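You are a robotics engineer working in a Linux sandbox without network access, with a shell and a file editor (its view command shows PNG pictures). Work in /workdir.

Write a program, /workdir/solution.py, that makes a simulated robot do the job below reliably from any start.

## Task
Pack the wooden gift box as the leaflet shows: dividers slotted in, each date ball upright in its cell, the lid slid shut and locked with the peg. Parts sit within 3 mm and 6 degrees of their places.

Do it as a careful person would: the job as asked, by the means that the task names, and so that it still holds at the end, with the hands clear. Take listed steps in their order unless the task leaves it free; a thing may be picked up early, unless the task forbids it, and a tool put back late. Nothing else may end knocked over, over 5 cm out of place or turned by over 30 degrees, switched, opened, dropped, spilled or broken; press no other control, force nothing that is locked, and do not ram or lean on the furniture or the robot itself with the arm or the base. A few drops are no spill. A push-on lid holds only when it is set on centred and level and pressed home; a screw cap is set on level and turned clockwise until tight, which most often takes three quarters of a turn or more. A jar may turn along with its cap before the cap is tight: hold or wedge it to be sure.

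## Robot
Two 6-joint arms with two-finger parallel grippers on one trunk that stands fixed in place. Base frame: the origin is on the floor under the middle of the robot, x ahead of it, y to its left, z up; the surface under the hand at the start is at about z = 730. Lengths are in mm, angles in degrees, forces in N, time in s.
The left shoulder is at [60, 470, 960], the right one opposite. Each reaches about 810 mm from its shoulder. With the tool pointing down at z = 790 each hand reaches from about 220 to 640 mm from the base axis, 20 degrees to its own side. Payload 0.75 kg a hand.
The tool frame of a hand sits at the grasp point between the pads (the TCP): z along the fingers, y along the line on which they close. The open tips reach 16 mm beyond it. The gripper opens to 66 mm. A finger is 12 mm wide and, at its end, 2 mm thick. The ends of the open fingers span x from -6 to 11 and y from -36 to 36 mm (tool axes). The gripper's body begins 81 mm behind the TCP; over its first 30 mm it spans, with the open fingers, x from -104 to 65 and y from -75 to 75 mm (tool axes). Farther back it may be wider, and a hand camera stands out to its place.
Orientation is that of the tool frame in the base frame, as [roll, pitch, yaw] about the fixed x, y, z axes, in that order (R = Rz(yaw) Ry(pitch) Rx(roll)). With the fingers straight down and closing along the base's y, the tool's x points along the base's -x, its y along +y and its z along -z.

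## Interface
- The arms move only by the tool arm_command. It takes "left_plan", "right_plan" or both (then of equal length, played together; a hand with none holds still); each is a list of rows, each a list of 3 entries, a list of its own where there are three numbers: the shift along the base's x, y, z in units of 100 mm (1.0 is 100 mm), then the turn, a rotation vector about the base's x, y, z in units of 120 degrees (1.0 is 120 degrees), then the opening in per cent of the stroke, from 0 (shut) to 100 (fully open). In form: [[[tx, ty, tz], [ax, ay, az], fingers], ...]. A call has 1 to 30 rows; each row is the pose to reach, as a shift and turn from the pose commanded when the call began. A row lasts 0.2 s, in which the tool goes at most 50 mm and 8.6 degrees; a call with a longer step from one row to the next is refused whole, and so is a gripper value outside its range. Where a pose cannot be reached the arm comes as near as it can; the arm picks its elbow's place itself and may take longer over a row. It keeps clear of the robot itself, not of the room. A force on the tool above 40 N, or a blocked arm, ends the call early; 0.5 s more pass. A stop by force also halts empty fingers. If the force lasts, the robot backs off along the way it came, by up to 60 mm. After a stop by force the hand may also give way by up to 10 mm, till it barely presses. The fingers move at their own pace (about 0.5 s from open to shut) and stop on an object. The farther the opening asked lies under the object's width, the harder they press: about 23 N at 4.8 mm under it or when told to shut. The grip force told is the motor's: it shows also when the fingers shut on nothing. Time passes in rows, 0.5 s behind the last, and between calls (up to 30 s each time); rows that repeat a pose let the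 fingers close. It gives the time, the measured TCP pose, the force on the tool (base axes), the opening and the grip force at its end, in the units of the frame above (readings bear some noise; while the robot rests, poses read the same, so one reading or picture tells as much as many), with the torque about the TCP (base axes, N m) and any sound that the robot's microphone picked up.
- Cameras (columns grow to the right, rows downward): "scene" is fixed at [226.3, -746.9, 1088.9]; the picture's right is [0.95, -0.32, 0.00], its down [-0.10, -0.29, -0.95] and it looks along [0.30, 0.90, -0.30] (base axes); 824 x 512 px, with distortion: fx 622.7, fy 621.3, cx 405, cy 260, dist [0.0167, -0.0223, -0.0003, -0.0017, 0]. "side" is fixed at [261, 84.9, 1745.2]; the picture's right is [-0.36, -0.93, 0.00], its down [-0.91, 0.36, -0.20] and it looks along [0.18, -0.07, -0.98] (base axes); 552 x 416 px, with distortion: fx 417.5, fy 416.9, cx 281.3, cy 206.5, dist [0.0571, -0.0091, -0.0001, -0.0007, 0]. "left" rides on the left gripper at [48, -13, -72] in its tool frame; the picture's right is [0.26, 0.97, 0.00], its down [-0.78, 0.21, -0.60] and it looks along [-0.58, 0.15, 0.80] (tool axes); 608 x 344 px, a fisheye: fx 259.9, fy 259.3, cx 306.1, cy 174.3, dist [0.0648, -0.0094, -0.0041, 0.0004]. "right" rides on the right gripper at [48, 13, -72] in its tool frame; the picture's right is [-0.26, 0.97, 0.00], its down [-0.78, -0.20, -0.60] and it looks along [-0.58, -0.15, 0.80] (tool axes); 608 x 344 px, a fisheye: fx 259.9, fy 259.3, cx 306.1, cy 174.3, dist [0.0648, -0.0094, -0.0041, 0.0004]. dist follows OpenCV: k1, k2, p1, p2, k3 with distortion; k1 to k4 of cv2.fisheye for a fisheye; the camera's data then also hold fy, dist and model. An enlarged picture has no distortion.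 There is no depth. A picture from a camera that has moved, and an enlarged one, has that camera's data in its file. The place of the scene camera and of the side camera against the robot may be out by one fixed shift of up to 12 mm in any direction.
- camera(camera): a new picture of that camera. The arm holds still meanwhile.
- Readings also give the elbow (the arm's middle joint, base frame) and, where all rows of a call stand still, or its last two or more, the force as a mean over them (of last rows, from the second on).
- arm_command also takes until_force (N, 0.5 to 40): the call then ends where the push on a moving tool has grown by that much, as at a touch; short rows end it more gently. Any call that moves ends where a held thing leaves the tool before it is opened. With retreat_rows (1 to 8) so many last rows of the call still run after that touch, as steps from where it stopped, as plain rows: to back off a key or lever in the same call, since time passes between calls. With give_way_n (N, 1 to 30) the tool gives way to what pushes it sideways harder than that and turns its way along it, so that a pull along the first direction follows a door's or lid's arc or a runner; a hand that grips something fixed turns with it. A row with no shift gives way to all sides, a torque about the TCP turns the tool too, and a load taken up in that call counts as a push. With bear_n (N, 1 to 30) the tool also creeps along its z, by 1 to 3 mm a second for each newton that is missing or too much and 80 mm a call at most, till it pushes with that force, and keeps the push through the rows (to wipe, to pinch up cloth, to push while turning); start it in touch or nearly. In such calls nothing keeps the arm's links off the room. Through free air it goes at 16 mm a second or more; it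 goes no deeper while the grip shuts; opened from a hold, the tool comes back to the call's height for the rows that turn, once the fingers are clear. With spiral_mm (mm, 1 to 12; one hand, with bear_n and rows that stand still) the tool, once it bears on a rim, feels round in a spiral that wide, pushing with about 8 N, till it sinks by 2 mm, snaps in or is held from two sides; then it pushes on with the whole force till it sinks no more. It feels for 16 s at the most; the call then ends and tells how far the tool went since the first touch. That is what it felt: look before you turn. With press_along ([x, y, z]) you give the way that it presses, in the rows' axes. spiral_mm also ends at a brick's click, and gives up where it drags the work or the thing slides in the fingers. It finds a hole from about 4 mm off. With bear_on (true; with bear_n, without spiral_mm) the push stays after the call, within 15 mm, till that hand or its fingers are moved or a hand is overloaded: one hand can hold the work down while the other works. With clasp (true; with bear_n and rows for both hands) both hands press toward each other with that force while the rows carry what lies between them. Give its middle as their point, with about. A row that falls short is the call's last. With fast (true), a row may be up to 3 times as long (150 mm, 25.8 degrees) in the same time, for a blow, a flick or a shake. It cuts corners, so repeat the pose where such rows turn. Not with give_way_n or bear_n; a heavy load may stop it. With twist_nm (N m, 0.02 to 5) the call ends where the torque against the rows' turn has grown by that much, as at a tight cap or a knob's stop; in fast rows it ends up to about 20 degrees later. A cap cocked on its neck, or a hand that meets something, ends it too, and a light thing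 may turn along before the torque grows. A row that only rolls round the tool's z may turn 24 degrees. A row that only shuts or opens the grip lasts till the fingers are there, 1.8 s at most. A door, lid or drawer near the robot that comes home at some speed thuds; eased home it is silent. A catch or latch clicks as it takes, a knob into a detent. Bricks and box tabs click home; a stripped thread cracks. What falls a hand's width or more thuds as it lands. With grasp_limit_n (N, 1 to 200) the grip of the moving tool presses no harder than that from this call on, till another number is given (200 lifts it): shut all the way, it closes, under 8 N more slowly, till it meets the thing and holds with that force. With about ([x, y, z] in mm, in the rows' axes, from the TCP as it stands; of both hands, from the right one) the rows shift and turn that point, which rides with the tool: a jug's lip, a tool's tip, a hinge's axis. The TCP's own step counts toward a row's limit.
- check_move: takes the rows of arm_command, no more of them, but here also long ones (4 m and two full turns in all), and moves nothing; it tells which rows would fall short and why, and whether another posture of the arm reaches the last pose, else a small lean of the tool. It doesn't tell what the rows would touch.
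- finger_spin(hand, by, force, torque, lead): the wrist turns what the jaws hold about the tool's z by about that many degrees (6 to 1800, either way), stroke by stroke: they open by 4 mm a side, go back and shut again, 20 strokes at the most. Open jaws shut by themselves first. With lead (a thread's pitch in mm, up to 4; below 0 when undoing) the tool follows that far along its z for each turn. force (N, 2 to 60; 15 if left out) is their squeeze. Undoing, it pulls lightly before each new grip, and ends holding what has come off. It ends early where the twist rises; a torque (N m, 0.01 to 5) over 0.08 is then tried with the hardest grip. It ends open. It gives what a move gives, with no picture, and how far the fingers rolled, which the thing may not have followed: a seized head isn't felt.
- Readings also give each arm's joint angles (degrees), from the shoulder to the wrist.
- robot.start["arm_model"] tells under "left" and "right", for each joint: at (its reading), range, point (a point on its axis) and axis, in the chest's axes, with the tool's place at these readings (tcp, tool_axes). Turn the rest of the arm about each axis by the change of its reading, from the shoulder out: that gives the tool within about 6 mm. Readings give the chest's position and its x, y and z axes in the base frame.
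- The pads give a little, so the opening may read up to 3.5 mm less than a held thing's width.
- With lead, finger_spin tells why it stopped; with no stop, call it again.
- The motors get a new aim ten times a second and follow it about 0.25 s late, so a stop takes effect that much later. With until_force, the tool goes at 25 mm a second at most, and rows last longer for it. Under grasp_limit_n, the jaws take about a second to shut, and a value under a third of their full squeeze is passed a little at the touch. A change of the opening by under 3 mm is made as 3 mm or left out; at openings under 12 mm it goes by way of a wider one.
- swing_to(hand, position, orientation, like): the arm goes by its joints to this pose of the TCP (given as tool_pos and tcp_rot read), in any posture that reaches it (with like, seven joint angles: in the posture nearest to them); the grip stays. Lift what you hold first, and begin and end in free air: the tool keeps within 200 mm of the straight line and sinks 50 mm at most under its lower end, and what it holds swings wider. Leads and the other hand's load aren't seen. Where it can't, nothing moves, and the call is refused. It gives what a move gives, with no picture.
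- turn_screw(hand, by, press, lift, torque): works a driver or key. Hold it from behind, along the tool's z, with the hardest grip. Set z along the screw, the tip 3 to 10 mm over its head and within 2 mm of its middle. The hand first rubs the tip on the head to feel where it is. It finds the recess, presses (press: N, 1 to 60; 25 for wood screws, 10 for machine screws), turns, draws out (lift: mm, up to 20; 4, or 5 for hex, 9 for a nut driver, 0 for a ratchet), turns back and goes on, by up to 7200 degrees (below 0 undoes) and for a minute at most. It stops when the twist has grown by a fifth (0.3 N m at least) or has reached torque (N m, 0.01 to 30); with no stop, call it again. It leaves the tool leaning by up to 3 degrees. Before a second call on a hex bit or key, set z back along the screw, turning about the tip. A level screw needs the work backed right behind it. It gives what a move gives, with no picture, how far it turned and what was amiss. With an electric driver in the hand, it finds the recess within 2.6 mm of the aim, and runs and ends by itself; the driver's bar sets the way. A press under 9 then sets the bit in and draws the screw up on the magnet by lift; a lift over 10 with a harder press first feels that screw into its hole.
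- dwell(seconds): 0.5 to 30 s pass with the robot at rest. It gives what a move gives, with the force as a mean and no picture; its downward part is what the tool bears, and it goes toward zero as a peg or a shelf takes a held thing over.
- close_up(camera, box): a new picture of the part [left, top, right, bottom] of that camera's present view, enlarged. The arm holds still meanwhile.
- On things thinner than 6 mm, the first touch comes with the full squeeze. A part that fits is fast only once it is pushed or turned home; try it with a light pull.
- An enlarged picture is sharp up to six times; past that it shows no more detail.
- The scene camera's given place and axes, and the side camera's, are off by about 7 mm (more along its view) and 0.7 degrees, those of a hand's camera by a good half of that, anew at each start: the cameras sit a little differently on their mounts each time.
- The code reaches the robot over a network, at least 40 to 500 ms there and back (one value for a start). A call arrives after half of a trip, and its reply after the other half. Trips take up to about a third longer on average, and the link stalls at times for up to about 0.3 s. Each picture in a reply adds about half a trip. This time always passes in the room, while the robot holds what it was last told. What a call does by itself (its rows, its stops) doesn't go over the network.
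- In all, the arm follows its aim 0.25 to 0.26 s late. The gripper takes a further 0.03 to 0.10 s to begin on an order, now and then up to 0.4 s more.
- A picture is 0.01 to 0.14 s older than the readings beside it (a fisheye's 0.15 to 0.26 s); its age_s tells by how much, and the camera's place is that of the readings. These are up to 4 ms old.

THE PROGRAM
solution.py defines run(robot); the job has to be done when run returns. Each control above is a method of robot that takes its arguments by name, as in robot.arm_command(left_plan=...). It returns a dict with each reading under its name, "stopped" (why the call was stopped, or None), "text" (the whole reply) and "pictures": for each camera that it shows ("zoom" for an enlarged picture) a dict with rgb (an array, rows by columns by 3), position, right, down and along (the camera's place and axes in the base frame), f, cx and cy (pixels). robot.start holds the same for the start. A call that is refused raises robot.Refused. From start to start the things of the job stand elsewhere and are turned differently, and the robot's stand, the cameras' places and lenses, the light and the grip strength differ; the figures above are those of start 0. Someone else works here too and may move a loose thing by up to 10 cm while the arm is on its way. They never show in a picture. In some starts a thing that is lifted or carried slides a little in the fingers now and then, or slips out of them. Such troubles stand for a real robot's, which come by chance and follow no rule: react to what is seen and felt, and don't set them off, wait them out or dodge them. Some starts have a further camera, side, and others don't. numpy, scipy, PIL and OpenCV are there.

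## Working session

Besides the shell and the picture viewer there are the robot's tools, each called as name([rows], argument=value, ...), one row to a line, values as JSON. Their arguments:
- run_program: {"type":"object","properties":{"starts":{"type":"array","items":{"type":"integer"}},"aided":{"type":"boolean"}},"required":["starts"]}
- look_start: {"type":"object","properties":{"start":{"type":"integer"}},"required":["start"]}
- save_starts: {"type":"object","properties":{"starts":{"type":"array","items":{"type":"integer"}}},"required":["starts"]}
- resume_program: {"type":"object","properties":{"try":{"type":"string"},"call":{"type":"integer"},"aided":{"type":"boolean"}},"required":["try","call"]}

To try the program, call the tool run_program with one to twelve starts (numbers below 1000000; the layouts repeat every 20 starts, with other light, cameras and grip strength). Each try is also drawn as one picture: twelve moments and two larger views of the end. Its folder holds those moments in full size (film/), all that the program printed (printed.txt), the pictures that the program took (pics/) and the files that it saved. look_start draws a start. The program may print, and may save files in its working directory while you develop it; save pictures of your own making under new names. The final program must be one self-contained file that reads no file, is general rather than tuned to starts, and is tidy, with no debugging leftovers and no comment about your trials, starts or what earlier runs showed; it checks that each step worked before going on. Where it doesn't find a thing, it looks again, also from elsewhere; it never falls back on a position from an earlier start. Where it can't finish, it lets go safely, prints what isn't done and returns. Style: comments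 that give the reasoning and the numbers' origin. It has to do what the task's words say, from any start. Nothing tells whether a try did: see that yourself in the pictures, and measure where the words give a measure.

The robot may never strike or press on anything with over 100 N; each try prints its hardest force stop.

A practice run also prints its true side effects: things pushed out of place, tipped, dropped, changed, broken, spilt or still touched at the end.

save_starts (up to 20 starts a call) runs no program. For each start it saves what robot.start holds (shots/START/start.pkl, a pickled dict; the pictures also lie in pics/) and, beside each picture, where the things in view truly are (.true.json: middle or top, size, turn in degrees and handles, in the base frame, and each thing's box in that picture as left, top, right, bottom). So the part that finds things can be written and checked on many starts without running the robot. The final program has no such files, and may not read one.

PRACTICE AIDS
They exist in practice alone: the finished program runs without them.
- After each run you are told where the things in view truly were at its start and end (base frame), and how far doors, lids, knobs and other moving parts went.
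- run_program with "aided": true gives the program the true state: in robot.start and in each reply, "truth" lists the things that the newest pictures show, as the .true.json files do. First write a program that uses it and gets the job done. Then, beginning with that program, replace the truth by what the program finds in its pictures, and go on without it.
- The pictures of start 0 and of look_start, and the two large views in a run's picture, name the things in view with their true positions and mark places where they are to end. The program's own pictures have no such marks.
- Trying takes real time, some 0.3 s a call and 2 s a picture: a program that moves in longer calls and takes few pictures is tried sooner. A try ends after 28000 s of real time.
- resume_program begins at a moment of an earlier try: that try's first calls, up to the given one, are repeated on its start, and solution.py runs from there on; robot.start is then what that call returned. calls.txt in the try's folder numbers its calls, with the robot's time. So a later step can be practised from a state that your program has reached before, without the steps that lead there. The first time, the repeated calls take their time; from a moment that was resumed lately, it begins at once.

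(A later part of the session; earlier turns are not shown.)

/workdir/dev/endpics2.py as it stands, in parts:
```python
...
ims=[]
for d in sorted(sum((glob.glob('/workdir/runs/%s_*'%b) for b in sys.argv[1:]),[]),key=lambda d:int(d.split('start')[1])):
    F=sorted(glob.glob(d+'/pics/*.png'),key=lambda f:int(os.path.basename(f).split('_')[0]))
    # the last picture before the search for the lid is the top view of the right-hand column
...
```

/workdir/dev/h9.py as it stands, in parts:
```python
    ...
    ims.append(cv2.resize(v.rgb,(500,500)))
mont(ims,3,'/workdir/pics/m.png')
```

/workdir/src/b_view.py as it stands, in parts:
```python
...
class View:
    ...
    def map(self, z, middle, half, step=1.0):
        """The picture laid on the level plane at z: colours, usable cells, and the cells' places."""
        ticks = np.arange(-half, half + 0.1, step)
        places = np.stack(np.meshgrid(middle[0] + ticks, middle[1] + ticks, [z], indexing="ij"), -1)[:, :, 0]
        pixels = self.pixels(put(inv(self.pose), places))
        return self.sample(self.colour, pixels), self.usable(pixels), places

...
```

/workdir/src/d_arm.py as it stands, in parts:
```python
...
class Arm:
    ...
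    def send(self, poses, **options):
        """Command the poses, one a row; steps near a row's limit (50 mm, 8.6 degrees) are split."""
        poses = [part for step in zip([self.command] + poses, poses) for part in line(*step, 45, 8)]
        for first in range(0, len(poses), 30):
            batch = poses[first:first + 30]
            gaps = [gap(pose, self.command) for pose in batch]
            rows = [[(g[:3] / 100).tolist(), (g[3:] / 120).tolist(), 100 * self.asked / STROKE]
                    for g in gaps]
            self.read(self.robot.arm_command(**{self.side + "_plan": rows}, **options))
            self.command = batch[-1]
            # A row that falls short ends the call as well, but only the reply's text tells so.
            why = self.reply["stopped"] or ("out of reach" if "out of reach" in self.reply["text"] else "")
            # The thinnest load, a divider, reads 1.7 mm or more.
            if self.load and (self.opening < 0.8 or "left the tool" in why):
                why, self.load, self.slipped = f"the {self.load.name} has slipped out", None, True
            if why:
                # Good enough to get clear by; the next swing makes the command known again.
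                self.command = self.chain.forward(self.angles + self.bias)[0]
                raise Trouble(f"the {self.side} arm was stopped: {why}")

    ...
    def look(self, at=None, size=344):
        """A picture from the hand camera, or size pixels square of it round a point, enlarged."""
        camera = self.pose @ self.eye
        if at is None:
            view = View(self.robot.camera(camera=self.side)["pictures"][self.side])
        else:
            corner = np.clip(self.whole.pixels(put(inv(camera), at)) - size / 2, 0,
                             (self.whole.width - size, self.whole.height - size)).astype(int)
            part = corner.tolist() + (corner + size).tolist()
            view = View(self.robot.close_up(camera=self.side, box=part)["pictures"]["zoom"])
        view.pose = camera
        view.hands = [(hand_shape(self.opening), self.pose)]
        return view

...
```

```bash
cd /workdir && cat >> dev/final_more.txt <<'EOF'
114 371 28 -89 397 26 371 -4 344 26 370 55 318 -34 371 25 423 85 424 27 373 -33 317 84 370 85 317 25 424 -34 370 31 317 123
115 375 29 -88 402 27 376 -3 349 26 374 56 324 -34 428 88 375 26 429 29 377 -33 319 83 374 86 322 25 431 -32 375 32 319 123
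116 381 28 -89 355 25 381 55 408 25 382 -4 330 -34 381 25 435 85 434 25 383 -33 328 84 381 85 328 24 435 -33 381 31 327 123
117 378 31 -88 405 29 378 58 352 27 380 -1 329 -33 379 28 429 90 431 31 381 -31 324 86 377 88 326 25 434 -29 379 33 322 124
118 377 31 -89 404 29 378 -1 351 29 377 59 326 -29 377 30 430 88 431 30 379 -31 324 87 378 88 323 28 430 -30 377 34 323 126
119 377 27 -90 351 24 377 53 404 24 377 -5 325 -33 378 24 430 82 430 24 377 -35 324 82 378 83 324 24 430 -33 377 30 323 122
120 381 27 -88 354 24 380 55 408 26 382 -5 331 -36 381 25 431 87 435 27 383 -34 326 81 379 84 328 23 437 -31 381 30 324 121
122 388 23 -89 415 21 388 51 362 21 389 -8 337 -39 389 21 442 81 441 23 390 -39 335 79 389 80 336 21 442 -37 388 26 334 118
123 388 25 -89 362 22 388 -7 414 23 388 52 336 -37 388 23 440 83 441 23 389 -36 335 81 386 82 334 22 442 -35 388 28 334 120
124 381 32 -91 408 30 382 59 355 30 381 0 328 -28 382 32 435 88 434 30 381 -28 330 88 382 89 329 31 434 -28 381 35 329 128
125 374 30 -88 401 28 375 -2 348 27 373 57 323 -33 375 28 426 90 427 29 376 -32 320 86 373 86 320 25 429 -30 374 33 318 124
EOF
python dev/final.py | tail -11
cat > dev/pm.py <<'EOF'
import sys,glob,os,cv2,numpy as np
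# montage of a run's own pictures: pm.py RUN first last [width]
d=glob.glob('/workdir/runs/'+sys.argv[1]+'*')[0]; a,b=int(sys.argv[2]),int(sys.argv[3]); W=int(sys.argv[4]) if len(sys.argv)>4 else 320
F=sorted(glob.glob(d+'/pics/*.png'),key=lambda f:int(os.path.basename(f).split('_')[0]))
ims=[]
for f in F[a:b or None]:
    im=cv2.imread(f); h,w=im.shape[:2]; s=W/max(h,w); im=cv2.resize(im,None,fx=s,fy=s,interpolation=cv2.INTER_AREA)
    c=np.zeros((W,W,3),np.uint8); c[:im.shape[0],:im.shape[1]]=im[:W,:W]; cv2.putText(c,os.path.basename(f)[:-4],(5,20),0,.6,(255,255,255),2); ims.append(c)
n=1600//W
while len(ims)%n: ims.append(ims[0]*0)
cv2.imwrite('/workdir/pics/m.png',np.vstack([np.hstack(ims[i:i+n]) for i in range(0,len(ims),n)]))
EOF
python dev/pm.py 049_start121 -24 0; tail -95 runs/049_start121/calls.txt | cut -c1-60 | tr '\n' ';' | sed 's/arm_command/A/g; s/close_up/Z/g'
```

```text
114 dividers 0.7  balls max 1.7 mean 0.7  lid 0.7  peg 0.5
115 dividers 0.5  balls max 1.9 mean 0.9  lid 0.0  peg 0.2
116 dividers 0.7  balls max 1.4 mean 0.8  lid 0.3  peg 0.3
117 dividers 0.5  balls max 1.5 mean 0.9  lid 1.0  peg 0.4
118 dividers 0.7  balls max 2.1 mean 1.2  lid 0.4  peg 0.2
119 dividers 0.7  balls max 2.1 mean 1.0  lid 0.3  peg 0.4
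120 dividers 0.7  balls max 1.5 mean 0.7  lid 0.4  peg 0.2
122 dividers 0.6  balls max 1.5 mean 1.0  lid 0.6  peg 0.3
123 dividers 0.6  balls max 1.5 mean 0.7  lid 0.0  peg 0.3
124 dividers 0.7  balls max 2.5 mean 1.2  lid 0.4  peg 0.3
125 dividers 0.5  balls max 2.0 mean 0.8  lid 0.0  peg 0.2
587 1039.1 s camera;588 1044.8 s A;589 1045.1 s Z;590 1047.7 s A;591 1049.4 s A;592 1049.6 s Z;593 1051.4 s A;594 1053.6 s A;595 1055.0 s A;596 1056.6 s A;597 1058.5 s A;598 1059.6 s swing_to;599 1061.9 s swing_to;600 1064.9 s A;601 1065.3 s camera;602 1067.4 s A;603 1069.0 s A;604 1070.6 s swing_to;605 1071.6 s swing_to;606 1073.6 s A;607 1073.9 s camera;608 1079.6 s A;609 1079.9 s Z;610 1082.4 s A;611 1083.9 s A;612 1084.2 s Z;613 1086.2 s A;614 1088.6 s A;615 1088.9 s Z;616 1093.9 s A;617 1095.5 s A;618 1097.3 s A;619 1097.6 s Z;620 1100.0 s A;621 1100.2 s Z;622 1102.8 s A;623 1103.0 s Z;624 1105.1 s A;625 1105.3 s Z;626 1107.5 s A;627 1107.8 s Z;628 1110.0 s A;629 1110.2 s Z;630 1113.0 s A;631 1113.2 s Z;632 1115.3 s A;633 1117.5 s A;634 1119.3 s A;635 1119.5 s Z;636 1121.5 s A;637 1122.9 s A;638 1124.5 s A;639 1125.5 s swing_to;640 1127.2 s swing_to;641 1130.2 s A;642 1130.5 s camera;643 1132.6 s A;644 1134.3 s A;645 1135.8 s swing_to;646 1136.8 s swing_to;647 1143.7 s A;648 1144.0 s Z;649 1146.0 s A;650 1148.0 s A;651 1149.0 s swing_to;652 1150.7 s swing_to;653 1153.7 s A;654 1154.0 s camera;655 1156.3 s A;656 1157.8 s A;657 1159.4 s swing_to;658 1160.4 s swing_to;659 1167.3 s A;660 1167.6 s Z;661 1169.5 s A;662 1171.5 s A;663 1173.1 s A;664 1174.1 s swing_to;665 1175.8 s swing_to;666 1179.0 s A;667 1179.3 s camera;668 1181.4 s A;669 1182.8 s A;670 1184.3 s swing_to;671 1185.2 s swing_to;672 1192.1 s A;673 1192.4 s Z;674 1194.5 s A;675 1196.0 s A;676 1197.0 s swing_to;677 1198.8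 s swing_to;678 1200.2 s A;679 1201.6 s A;680 1202.6 s swing_to;681 1203.6 s swing_to;
```

View /workdir/pics/m.png

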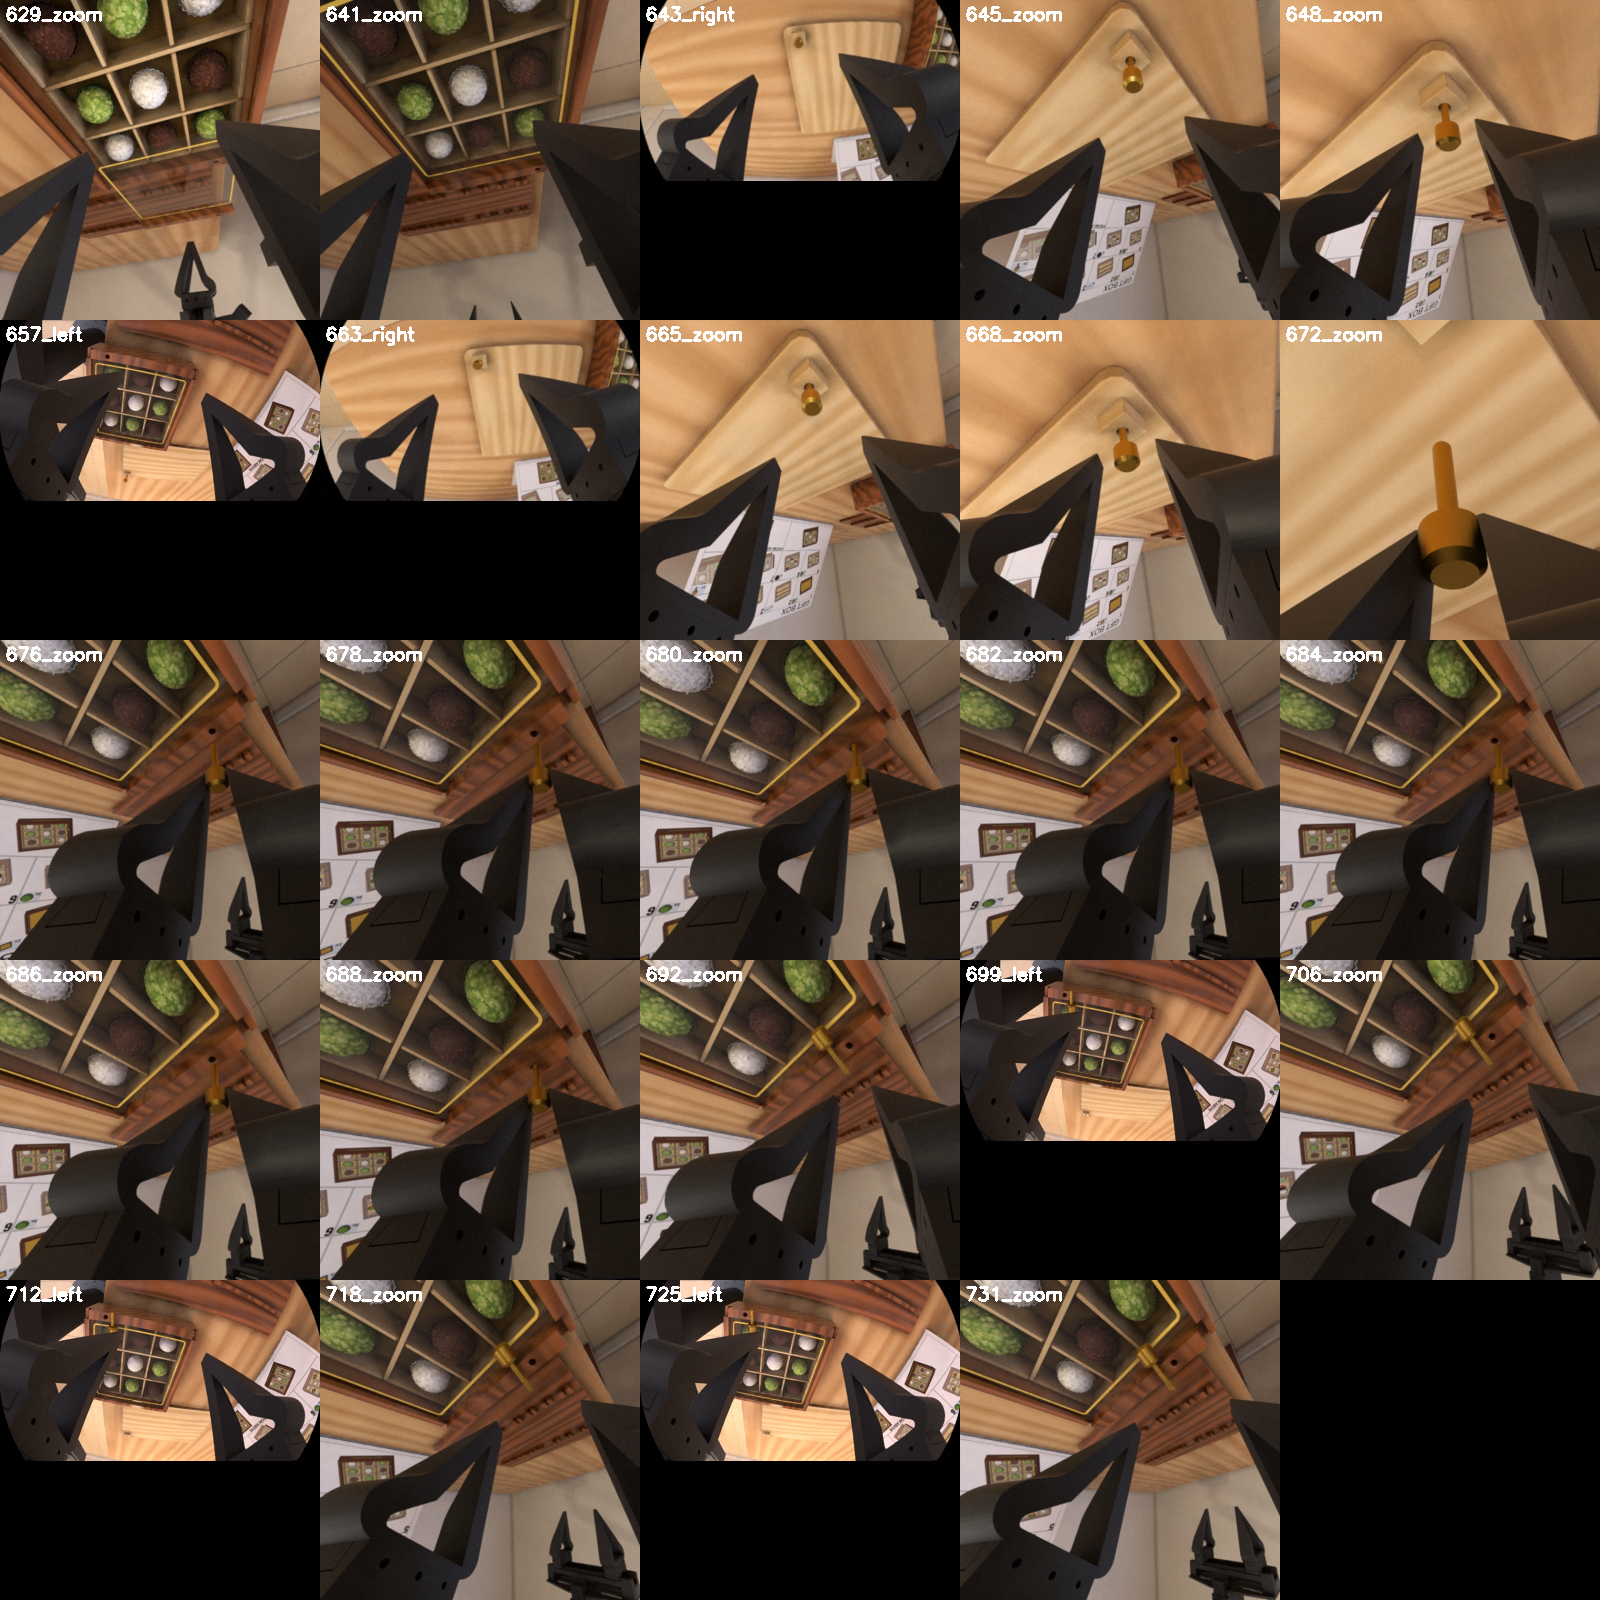

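```bash
cd /workdir && cat > dev/pc.py <<'EOF'
import sys,glob,os,cv2,numpy as np
# crops: pc.py x0 y0 x1 y1 (fractions) RUN:pic ...
x0,y0,x1,y1=map(float,sys.argv[1:5]); ims=[]
for a in sys.argv[5:]:
    r,ks=a.split(':')
    for k in ks.split(','):
        f=glob.glob('/workdir/runs/%s*/pics/%03d_*.png'%(r,int(k)))[0]; im=cv2.imread(f); h,w=im.shape[:2]
        c=cv2.resize(im[int(y0*h):int(y1*h),int(x0*w):int(x1*w)],(400,400),interpolation=cv2.INTER_CUBIC); c=np.clip(c*1.5,0,255).astype(np.uint8)
        cv2.putText(c,r[-3:]+':'+k,(5,20),0,.6,(255,255,255),2); ims.append(c)
while len(ims)%4: ims.append(ims[0]*0)
cv2.imwrite('/workdir/pics/m.png',np.vstack([np.hstack(ims[i:i+4]) for i in range(0,len(ims),4)]))
EOF
ls runs/049_start120/pics/*.png | tail -8 | xargs -n1 basename | tr '\n' ' '; echo;  ls runs/049_start123/pics/*.png | tail -8 | xargs -n1 basename| tr '\n' ' '
python dev/pc.py .5 .17 .85 .52 049_start121:676,678,680,682,684,686,688,692; cat dev/rs.sh dev/mk.sh; cat dev/rec.py
```

```text
655_zoom.png 657_zoom.png 659_zoom.png 661_zoom.png 664_zoom.png 668_zoom.png 675_left.png 681_zoom.png 
863_zoom.png 866_zoom.png 872_zoom.png 874_zoom.png 876_zoom.png 880_zoom.png 887_left.png 893_zoom.png #!/bin/bash
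# rs.sh run step [extra.py] -> solution.py resuming before that step
(cat /workdir/src/[a-y]_*.py /workdir/dev/rec.py; python3 -c "
import pickle,sys
c,t=pickle.load(open('/workdir/runs/$1/out.pkl','rb'))['states'][$2]; print('STATE=%r'%t); print('resume at call',c,file=sys.stderr)"; shift 2; [ -n "$1" ] && cat "$@") > /workdir/solution.py
#!/bin/bash
# mk.sh [extra.py] -> solution.py = library + harness (+ extra)
cat /workdir/src/[a-y]_*.py /workdir/dev/rec.py "$@" > /workdir/solution.py


# ======== development harness
import pickle,base64,traceback,hashlib,sys,zlib,time as _time
np.set_printoptions(precision=1,suppress=True,linewidth=200)
REC=[]; MOVES=[]; CALLS=[0]; LOG=open('log.txt','w'); CLOCK=[0]; SHAPES={}
def log(*a): print(CALLS[0],*a,file=LOG); LOG.flush()
class Counted:
    def __init__(s,r): s.r=r; s.start=r.start; s.Refused=r.Refused
    def __getattr__(s,n):
        f=getattr(s.r,n)
        def g(**k):
            CALLS[0]+=1; r=f(**k); CLOCK[0]=r.get('clock',CLOCK[0])
            if r.get('stopped'): log('STOP',n,r['stopped'])
            t=r.get('text','')
            if n=='arm_command' and ('short' in t or 'reach' in t): log('TEXT',t[:t.find('clock')][:400].replace('\n',' '))
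            for l in t.split('\n'):
                if 'sound' in l.lower() or 'heard' in l.lower(): log('SOUND',l[:200])
            if 'truth' in r and r['truth']: TRUTH[:]=r['truth']
            return r
        return g
TRUTH=[]
def caller():
    f=sys._getframe(2); out=[]
    while f and len(out)<2:
        if f.f_code.co_name not in('locate','see_box','see_load','<listcomp>','<genexpr>','run','persist','exp'): out.append(f.f_code.co_name)
        f=f.f_back
    return '<'.join(out)
def pack(sh): return SHAPES.setdefault(id(sh),(sh,(type(sh).__name__,sh.__dict__)))[1]
_fit=View.fit
def fit_(self,shape,prior,doubt,others=(),enough=0.75):
    f=_fit(self,shape,prior,doubt,others,enough); c=caller(); name=getattr(shape,'name','fingers')
    if not hasattr(self,'md5'): self.md5=hashlib.md5(np.ascontiguousarray(self.rgb)).hexdigest()
    REC.append(dict(call=CALLS[0],md5=self.md5,pose=self.pose,shape=pack(shape),prior=prior,doubt=doubt,fit=f.pose,share=f.share,count=f.count,others=[(pack(s),p) for s,p in others],hands=[(pack(s),p) for s,p in self.hands],by=c))
    log(f'#{len(REC)-1}',c,name.replace(' ','_'),'%.2f'%f.share,f.count,gap(inv(prior)@f.pose,np.eye(4)),'@',f.pose[:3,3]); return f
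View.fit=fit_
_grip=Arm.grip
def grip_(self,opening,**k): _grip(self,opening,**k); log('grip',self.side,round(opening,1),'->',self.opening,self.reply[self.side+'_grasp_force'])
Arm.grip=grip_
_follow=Arm.follow
def follow_(self,path,free=True):
    want=self.chain.forward(path[-1]+self.offset)[0]; was=self.pose
    b0,p0,a0=self.bias.copy(),self.play.copy(),self.angles
    _follow(self,path,free); MOVES.append((self.side,a0,np.array(path[-3:]),b0,p0,self.angles,free,bool(self.load))); log('  move',self.side[0],caller(),want[:3,3],'by %.1f'%norm(gap(want,was)[:3]),'miss',gap(self.pose,want)[:3],'F',np.array(self.reply[self.side+'_contact_force']))
def follow__(self,path,free=True):
    try: follow_(self,path,free)
    finally:
        if np.abs(self.angles-path[-1]).max()>5: log('ASTRAY',self.angles,path[-1],self.reply['text'][:1500].replace('\n',' '))
Arm.follow=follow__
def small(v):
    return dict(rgb=np.zeros((v.height,v.width,3),np.uint8),f=v.focal[0],fy=v.focal[1],cx=v.centre[0]+.5*v.fisheye,cy=v.centre[1]+.5*v.fisheye,dist=v.dist,model='fisheye' if v.fisheye else '',position=v.pose[:3,3],right=v.pose[:3,0],down=v.pose[:3,1],along=v.pose[:3,2])
def save(job,index,key=None):
    st={k:v for k,v in job.__dict__.items() if k not in('left','right','arms','robot','box_shape','balls')}
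    st['balls']={k:(s.own,p) for k,(s,p) in job.balls.items()}
    for A in job.arms:
        d={k:v for k,v in A.__dict__.items() if k not in('robot','chain','whole','reply')}; d['load']=A.load and pack(A.load); d['chain']=A.chain.__dict__; d['whole']=small(A.whole); d['reply']={k:v for k,v in A.reply.items() if k not in('pictures','text','truth')}; st[A.side]=d
    st['calls']=CALLS[0]; st['index']=index
    st['again']=key is not None
    STATES[key or index]=(CALLS[0],base64.b64encode(zlib.compress(pickle.dumps(st))).decode())
STATES={}
def unpack(p):
    cls=globals()[p[0]]; s=cls.__new__(cls); s.__dict__.update(p[1]); return s
NOW=[]
def restore(robot,txt):
    st=pickle.loads(zlib.decompress(base64.b64decode(txt))); job=Packer.__new__(Packer); CALLS[0]=st.pop('calls'); index=st.pop('index')
    for side in ('left','right'):
        d=st.pop(side); A=Arm.__new__(Arm); A.__dict__.update(d); A.robot=robot; A.load=d['load'] and unpack(d['load']); A.chain=Chain.__new__(Chain); A.chain.__dict__.update(d['chain']); A.whole=View(d['whole']); setattr(job,side,A)
    job.vacant=[]; job.pegged=job.left.slipped=False; job.right.__dict__.setdefault('slipped',False)
    job.__dict__.update(st); job.robot=robot; job.arms=(job.left,job.right); job.build([]); job.balls={k:(Ball(o),p) for k,(o,p) in job.balls.items()}
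    return job,index
_print=print
def print(*a,**k):
    if 'file' not in k: log('PRINT',*a)
    if NOW and str(a[0]).startswith('Trouble with'): report(NOW[0].robot,None); save(*NOW,key=-CALLS[0])
    _print(*a,**k)
def run(robot):
    robot=Counted(robot); job,index=restore(robot,STATE) if 'STATE' in globals() else (Packer(robot),0)
    try:
        if 'exp' in globals(): return exp(robot,job)
        steps=job.steps()
        if 'PATCH' in globals():
            r=robot.dwell(seconds=.5)
            for a in job.arms: a.read(r); a.command=a.chain.forward(a.angles+a.bias)[0]; a.asked=a.opening
            job.__dict__.update(PATCH,again=1)
        if job.__dict__.pop('again',0): job.recover()
        for k in range(index,min(len(steps),globals().get('UNTIL',99))):
            save(job,k); NOW[:]=job,k
            log('STEP',k,steps[k][0],'t=%d'%CLOCK[0])
            if not job.persist(*steps[k]):
                print('Not done from',k,steps[k][0]); job.let_go(); break
            if 16<=k<17: report(robot,False)
            if k==0: log('CAL',job.left.offset,job.right.offset)
            if 'balls' in steps[k][0]: log('BALLS',{c:(p[:2,3]-(53*c[0],59*c[1])).round(1).tolist() for c,(s,p) in job.balls.items()})
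        else:
            if not any(a.load for a in job.arms): save(job,k+1)
    except Exception: traceback.print_exc(limit=-3,file=sys.stdout)
    finally:
        try: report(robot)
        except Exception: traceback.print_exc(limit=-1,file=sys.stdout)
        pickle.dump(dict(fits=REC,moves=MOVES,states=STATES),open('out.pkl','wb'))
def report(robot,end=True):
    if not robot.start.get('truth'): return
    T={}
    for cam in ('scene','left','right')[:3 if end else 1]:
        for t in robot.camera(camera=cam).get('truth') or []: T[t['name'],tuple(t['centre'])]=t
    T=list(T.values()); log('TRUTHS',[(t['name'],t['centre'],t['yaw'],t['tilt']) for t in T])
    if end is None: return
    b=[t for t in T if 'box' in t['name']][0]; yaw=(b['yaw']+45)%90-45; B=shift(*b['centre'][:2],730)@turn(z=yaw)@shift(y=-2.5); out=[]
    for t in T:
        p=put(inv(B),t['centre']); n=t['name']
        if 'ball' in n: r,c=round(p[0]/53),round(p[1]/59); e=p-(53*r,59*c,22); n=n[:4]+'%+d%+d'%(r,c)
        elif 'long' in n: e=p-(np.sign(p[0])*26.5,0,18); n='long'
        elif 'short' in n: e=p-(0,np.sign(p[1])*29.5,18); n='short'
        elif 'lid' in n: e=p-(0,5.5,53); n='lid'
        elif 'peg' in n: e=p-(-53.3,98,54); n='peg'
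        else: continue
        out.append('%s %.1f,%.1f,%.0f%s'%(n,*e,' T%d'%t['tilt'] if t['tilt'] else ''))
    log('RESULT box',b['centre'][:2],yaw,' | '.join(sorted(out)))
```

View /workdir/pics/m.png

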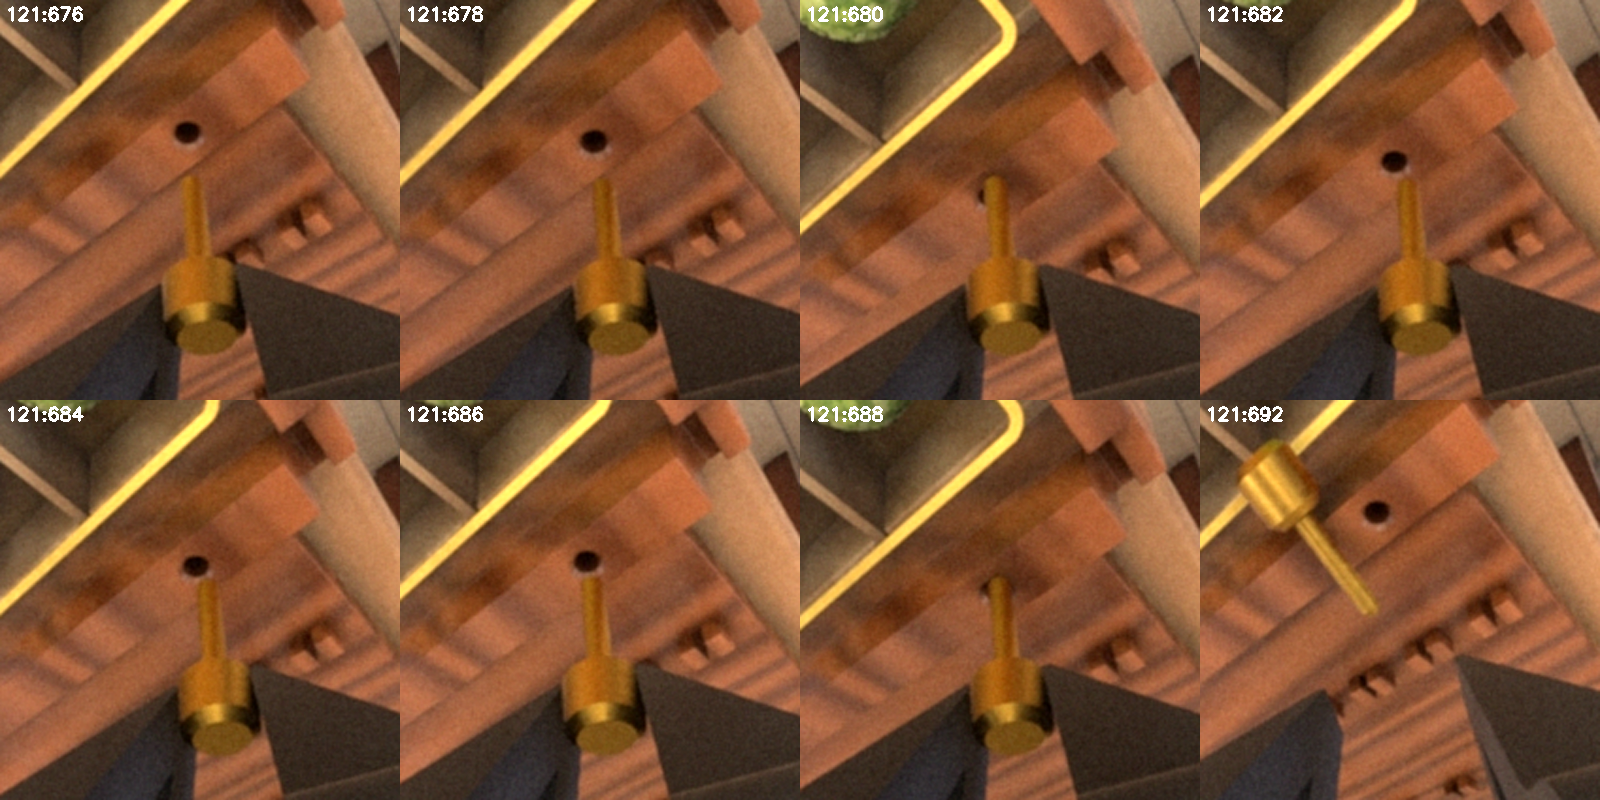

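```bash
cd /workdir && cp solution.py old/solution_v7.py && grep -H "slipped out" runs/0[23-4]*/printed.txt | sed 's/runs\///; s/\/printed.txt:Trouble with//; s/the \(left\|right\) arm was stopped: //' | awk -F: '{print $1}' | tr '\n' ';'; echo; grep -H "Not done" runs/0[34]*/printed.txt | cut -c1-100; python dev/pc.py .45 .1 .85 .5 049_start120:661,664,668,681 049_start123:874,876,880,893; dev/mk.sh
```

```text
034_start49 a pistachio ball;034_start50 a pistachio ball;038_start44 a coconut ball;046_start53 a coconut ball;046_start53 a coconut ball;048_start102 a pistachio ball;048_start113 a coconut ball;049_start121 the peg;049_start123 a cocoa ball;
runs/030_start33/printed.txt:Not done from 2 a long divider
runs/030_start36/printed.txt:Not done from 4 a short divider
runs/034_start45/printed.txt:Not done from 4 a short divider
runs/034_start48/printed.txt:Not done from 19 the peg
runs/038_start44/printed.txt:Not done from 9 a coconut ball
runs/040_start44/printed.txt:Not done from 7 a coconut ball
runs/041_start44/printed.txt:Not done from 7 a coconut ball
runs/044_start53/printed.txt:Not done from 9 a coconut ball
runs/049_start121/printed.txt:Not done: the peg
```

View /workdir/pics/m.png

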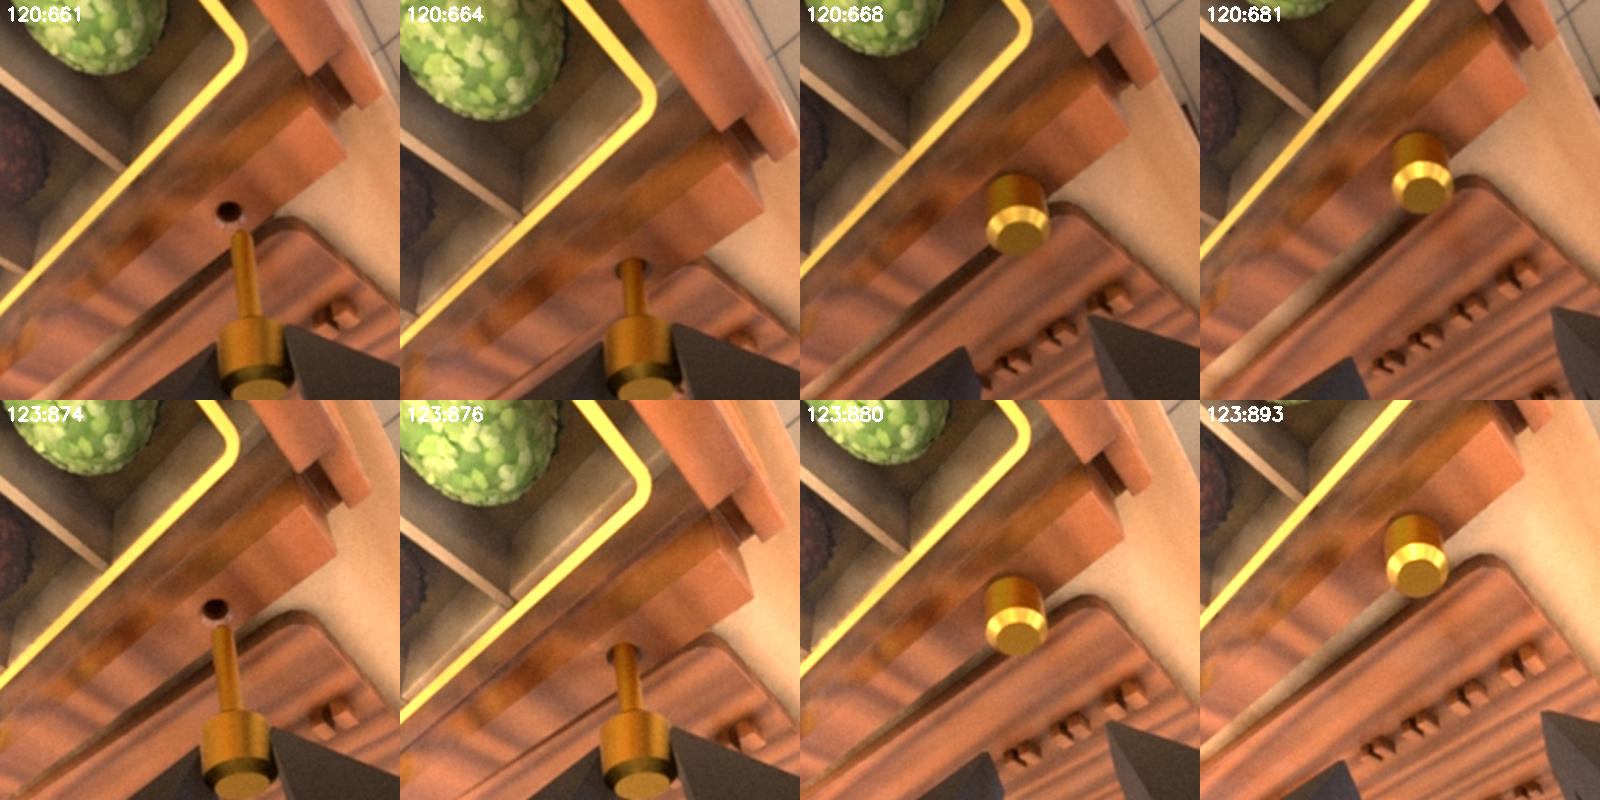

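run_program(starts=[121,120], aided=true)

```text
start 121: the program ran to its end; ended at 1097 s after 628 calls; force stops 0; side effects: none; picture: runs/050_start121/film.png
truly, at the start (base frame, mm): wooden gift box middle [535.0, 36.0, 757.0], turned -88.0 degrees; long divider middle [397.0, 274.0, 752.0], turned -89.0 degrees; short divider middle [333.0, 273.0, 752.0], turned -89.0 degrees; long divider middle [429.0, 274.0, 752.0], turned -89.0 degrees; short divider middle [365.0, 273.0, 752.0], turned -89.0 degrees; coconut date ball middle [443.0, -145.0, 756.0], turned -88.0 degrees; coconut date ball middle [445.0, -215.0, 756.0], turned -88.0 degrees; coconut date ball middle [447.0, -285.0, 756.0], turned -88.0 degrees; pistachio date ball middle [518.0, -143.0, 756.0], turned -88.0 degrees; pistachio date ball middle [520.0, -213.0, 756.0], turned -88.0 degrees; pistachio date ball middle [522.0, -283.0, 756.0], turned -88.0 degrees; cocoa date ball middle [593.0, -141.0, 756.0], turned -88.0 degrees; cocoa date ball middle [595.0, -211.0, 756.0], turned -88.0 degrees; cocoa date ball middle [597.0, -281.0, 756.0], turned -88.0 degrees; sliding window lid middle [548.0, 276.0, 757.0], turned -89.0 degrees; brass peg middle [382.0, -302.0, 760.0], turned -88.0 degrees
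truly, at the end (base frame, mm): wooden gift box middle [373.0, 27.0, 757.0], turned -90.0 degrees; long divider middle [346.0, 24.0, 748.0], turned -90.0 degrees; short divider middle [373.0, 54.0, 748.0], turned 0.0 degrees; long divider middle [399.0, 24.0, 748.0], turned -90.0 degrees; short divider middle [372.0, -5.0, 748.0], turned 0.0 degrees; coconut date ball middle [320.0, -34.0, 752.0], turned -90.0 degrees; coconut date ball middle [373.0, 25.0, 752.0], turned -123.0 degrees; coconut date ball middle [427.0, 83.0, 752.0], turned -105.0 degrees; pistachio date ball middle [426.0, 24.0, 752.0], turned -125.0 degrees; pistachio date ball middle [373.0, -35.0, 752.0], turned -29.0 degrees; pistachio date ball middle [320.0, 84.0, 752.0], turned -90.0 degrees; cocoa date ball middle [373.0, 83.0, 752.0], turned -79.0 degrees; cocoa date ball middle [319.0, 24.0, 752.0], turned -108.0 degrees; cocoa date ball middle [425.0, -35.0, 752.0], turned -147.0 degrees; sliding window lid middle [373.0, 30.0, 783.0], turned -90.0 degrees; brass peg middle [320.0, 123.0, 784.0], turned -81.0 degrees

start 120: the program ran to its end; ended at 866 s after 565 calls; force stops 0; side effects: none; picture: runs/050_start120/film.png
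truly, at the start (base frame, mm): wooden gift box middle [487.0, 41.0, 757.0], turned -94.0 degrees; long divider middle [408.0, 293.0, 752.0], turned -85.0 degrees; short divider middle [344.0, 287.0, 752.0], turned -85.0 degrees; long divider middle [440.0, 296.0, 752.0], turned -85.0 degrees; short divider middle [376.0, 290.0, 752.0], turned -85.0 degrees; coconut date ball middle [420.0, -154.0, 756.0], turned -88.0 degrees; coconut date ball middle [423.0, -224.0, 756.0], turned -88.0 degrees; coconut date ball middle [425.0, -294.0, 756.0], turned -88.0 degrees; pistachio date ball middle [495.0, -151.0, 756.0], turned -88.0 degrees; pistachio date ball middle [498.0, -221.0, 756.0], turned -88.0 degrees; pistachio date ball middle [500.0, -291.0, 756.0], turned -88.0 degrees; cocoa date ball middle [570.0, -148.0, 756.0], turned -88.0 degrees; cocoa date ball middle [573.0, -218.0, 756.0], turned -88.0 degrees; cocoa date ball middle [575.0, -288.0, 756.0], turned -88.0 degrees; sliding window lid middle [558.0, 307.0, 757.0], turned -85.0 degrees; brass peg middle [361.0, -311.0, 760.0], turned -88.0 degrees
truly, at the end (base frame, mm): wooden gift box middle [381.0, 27.0, 757.0], turned -88.0 degrees; long divider middle [354.0, 24.0, 748.0], turned -88.0 degrees; short divider middle [382.0, -5.0, 748.0], turned 2.0 degrees; long divider middle [408.0, 26.0, 748.0], turned -88.0 degrees; short divider middle [380.0, 54.0, 748.0], turned 2.0 degrees; coconut date ball middle [331.0, -35.0, 752.0], turned -89.0 degrees; coconut date ball middle [381.0, 25.0, 752.0], turned -121.0 degrees; coconut date ball middle [432.0, 85.0, 752.0], turned -102.0 degrees; pistachio date ball middle [434.0, 26.0, 752.0], turned -132.0 degrees; pistachio date ball middle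 [383.0, -35.0, 752.0], turned -25.0 degrees; pistachio date ball middle [326.0, 82.0, 752.0], turned -88.0 degrees; cocoa date ball middle [380.0, 84.0, 752.0], turned -78.0 degrees; cocoa date ball middle [327.0, 24.0, 752.0], turned -112.0 degrees; cocoa date ball middle [436.0, -32.0, 752.0], turned -104.0 degrees; sliding window lid middle [381.0, 30.0, 783.0], turned -88.0 degrees; brass peg middle [325.0, 121.0, 784.0], turned -85.0 degrees
```

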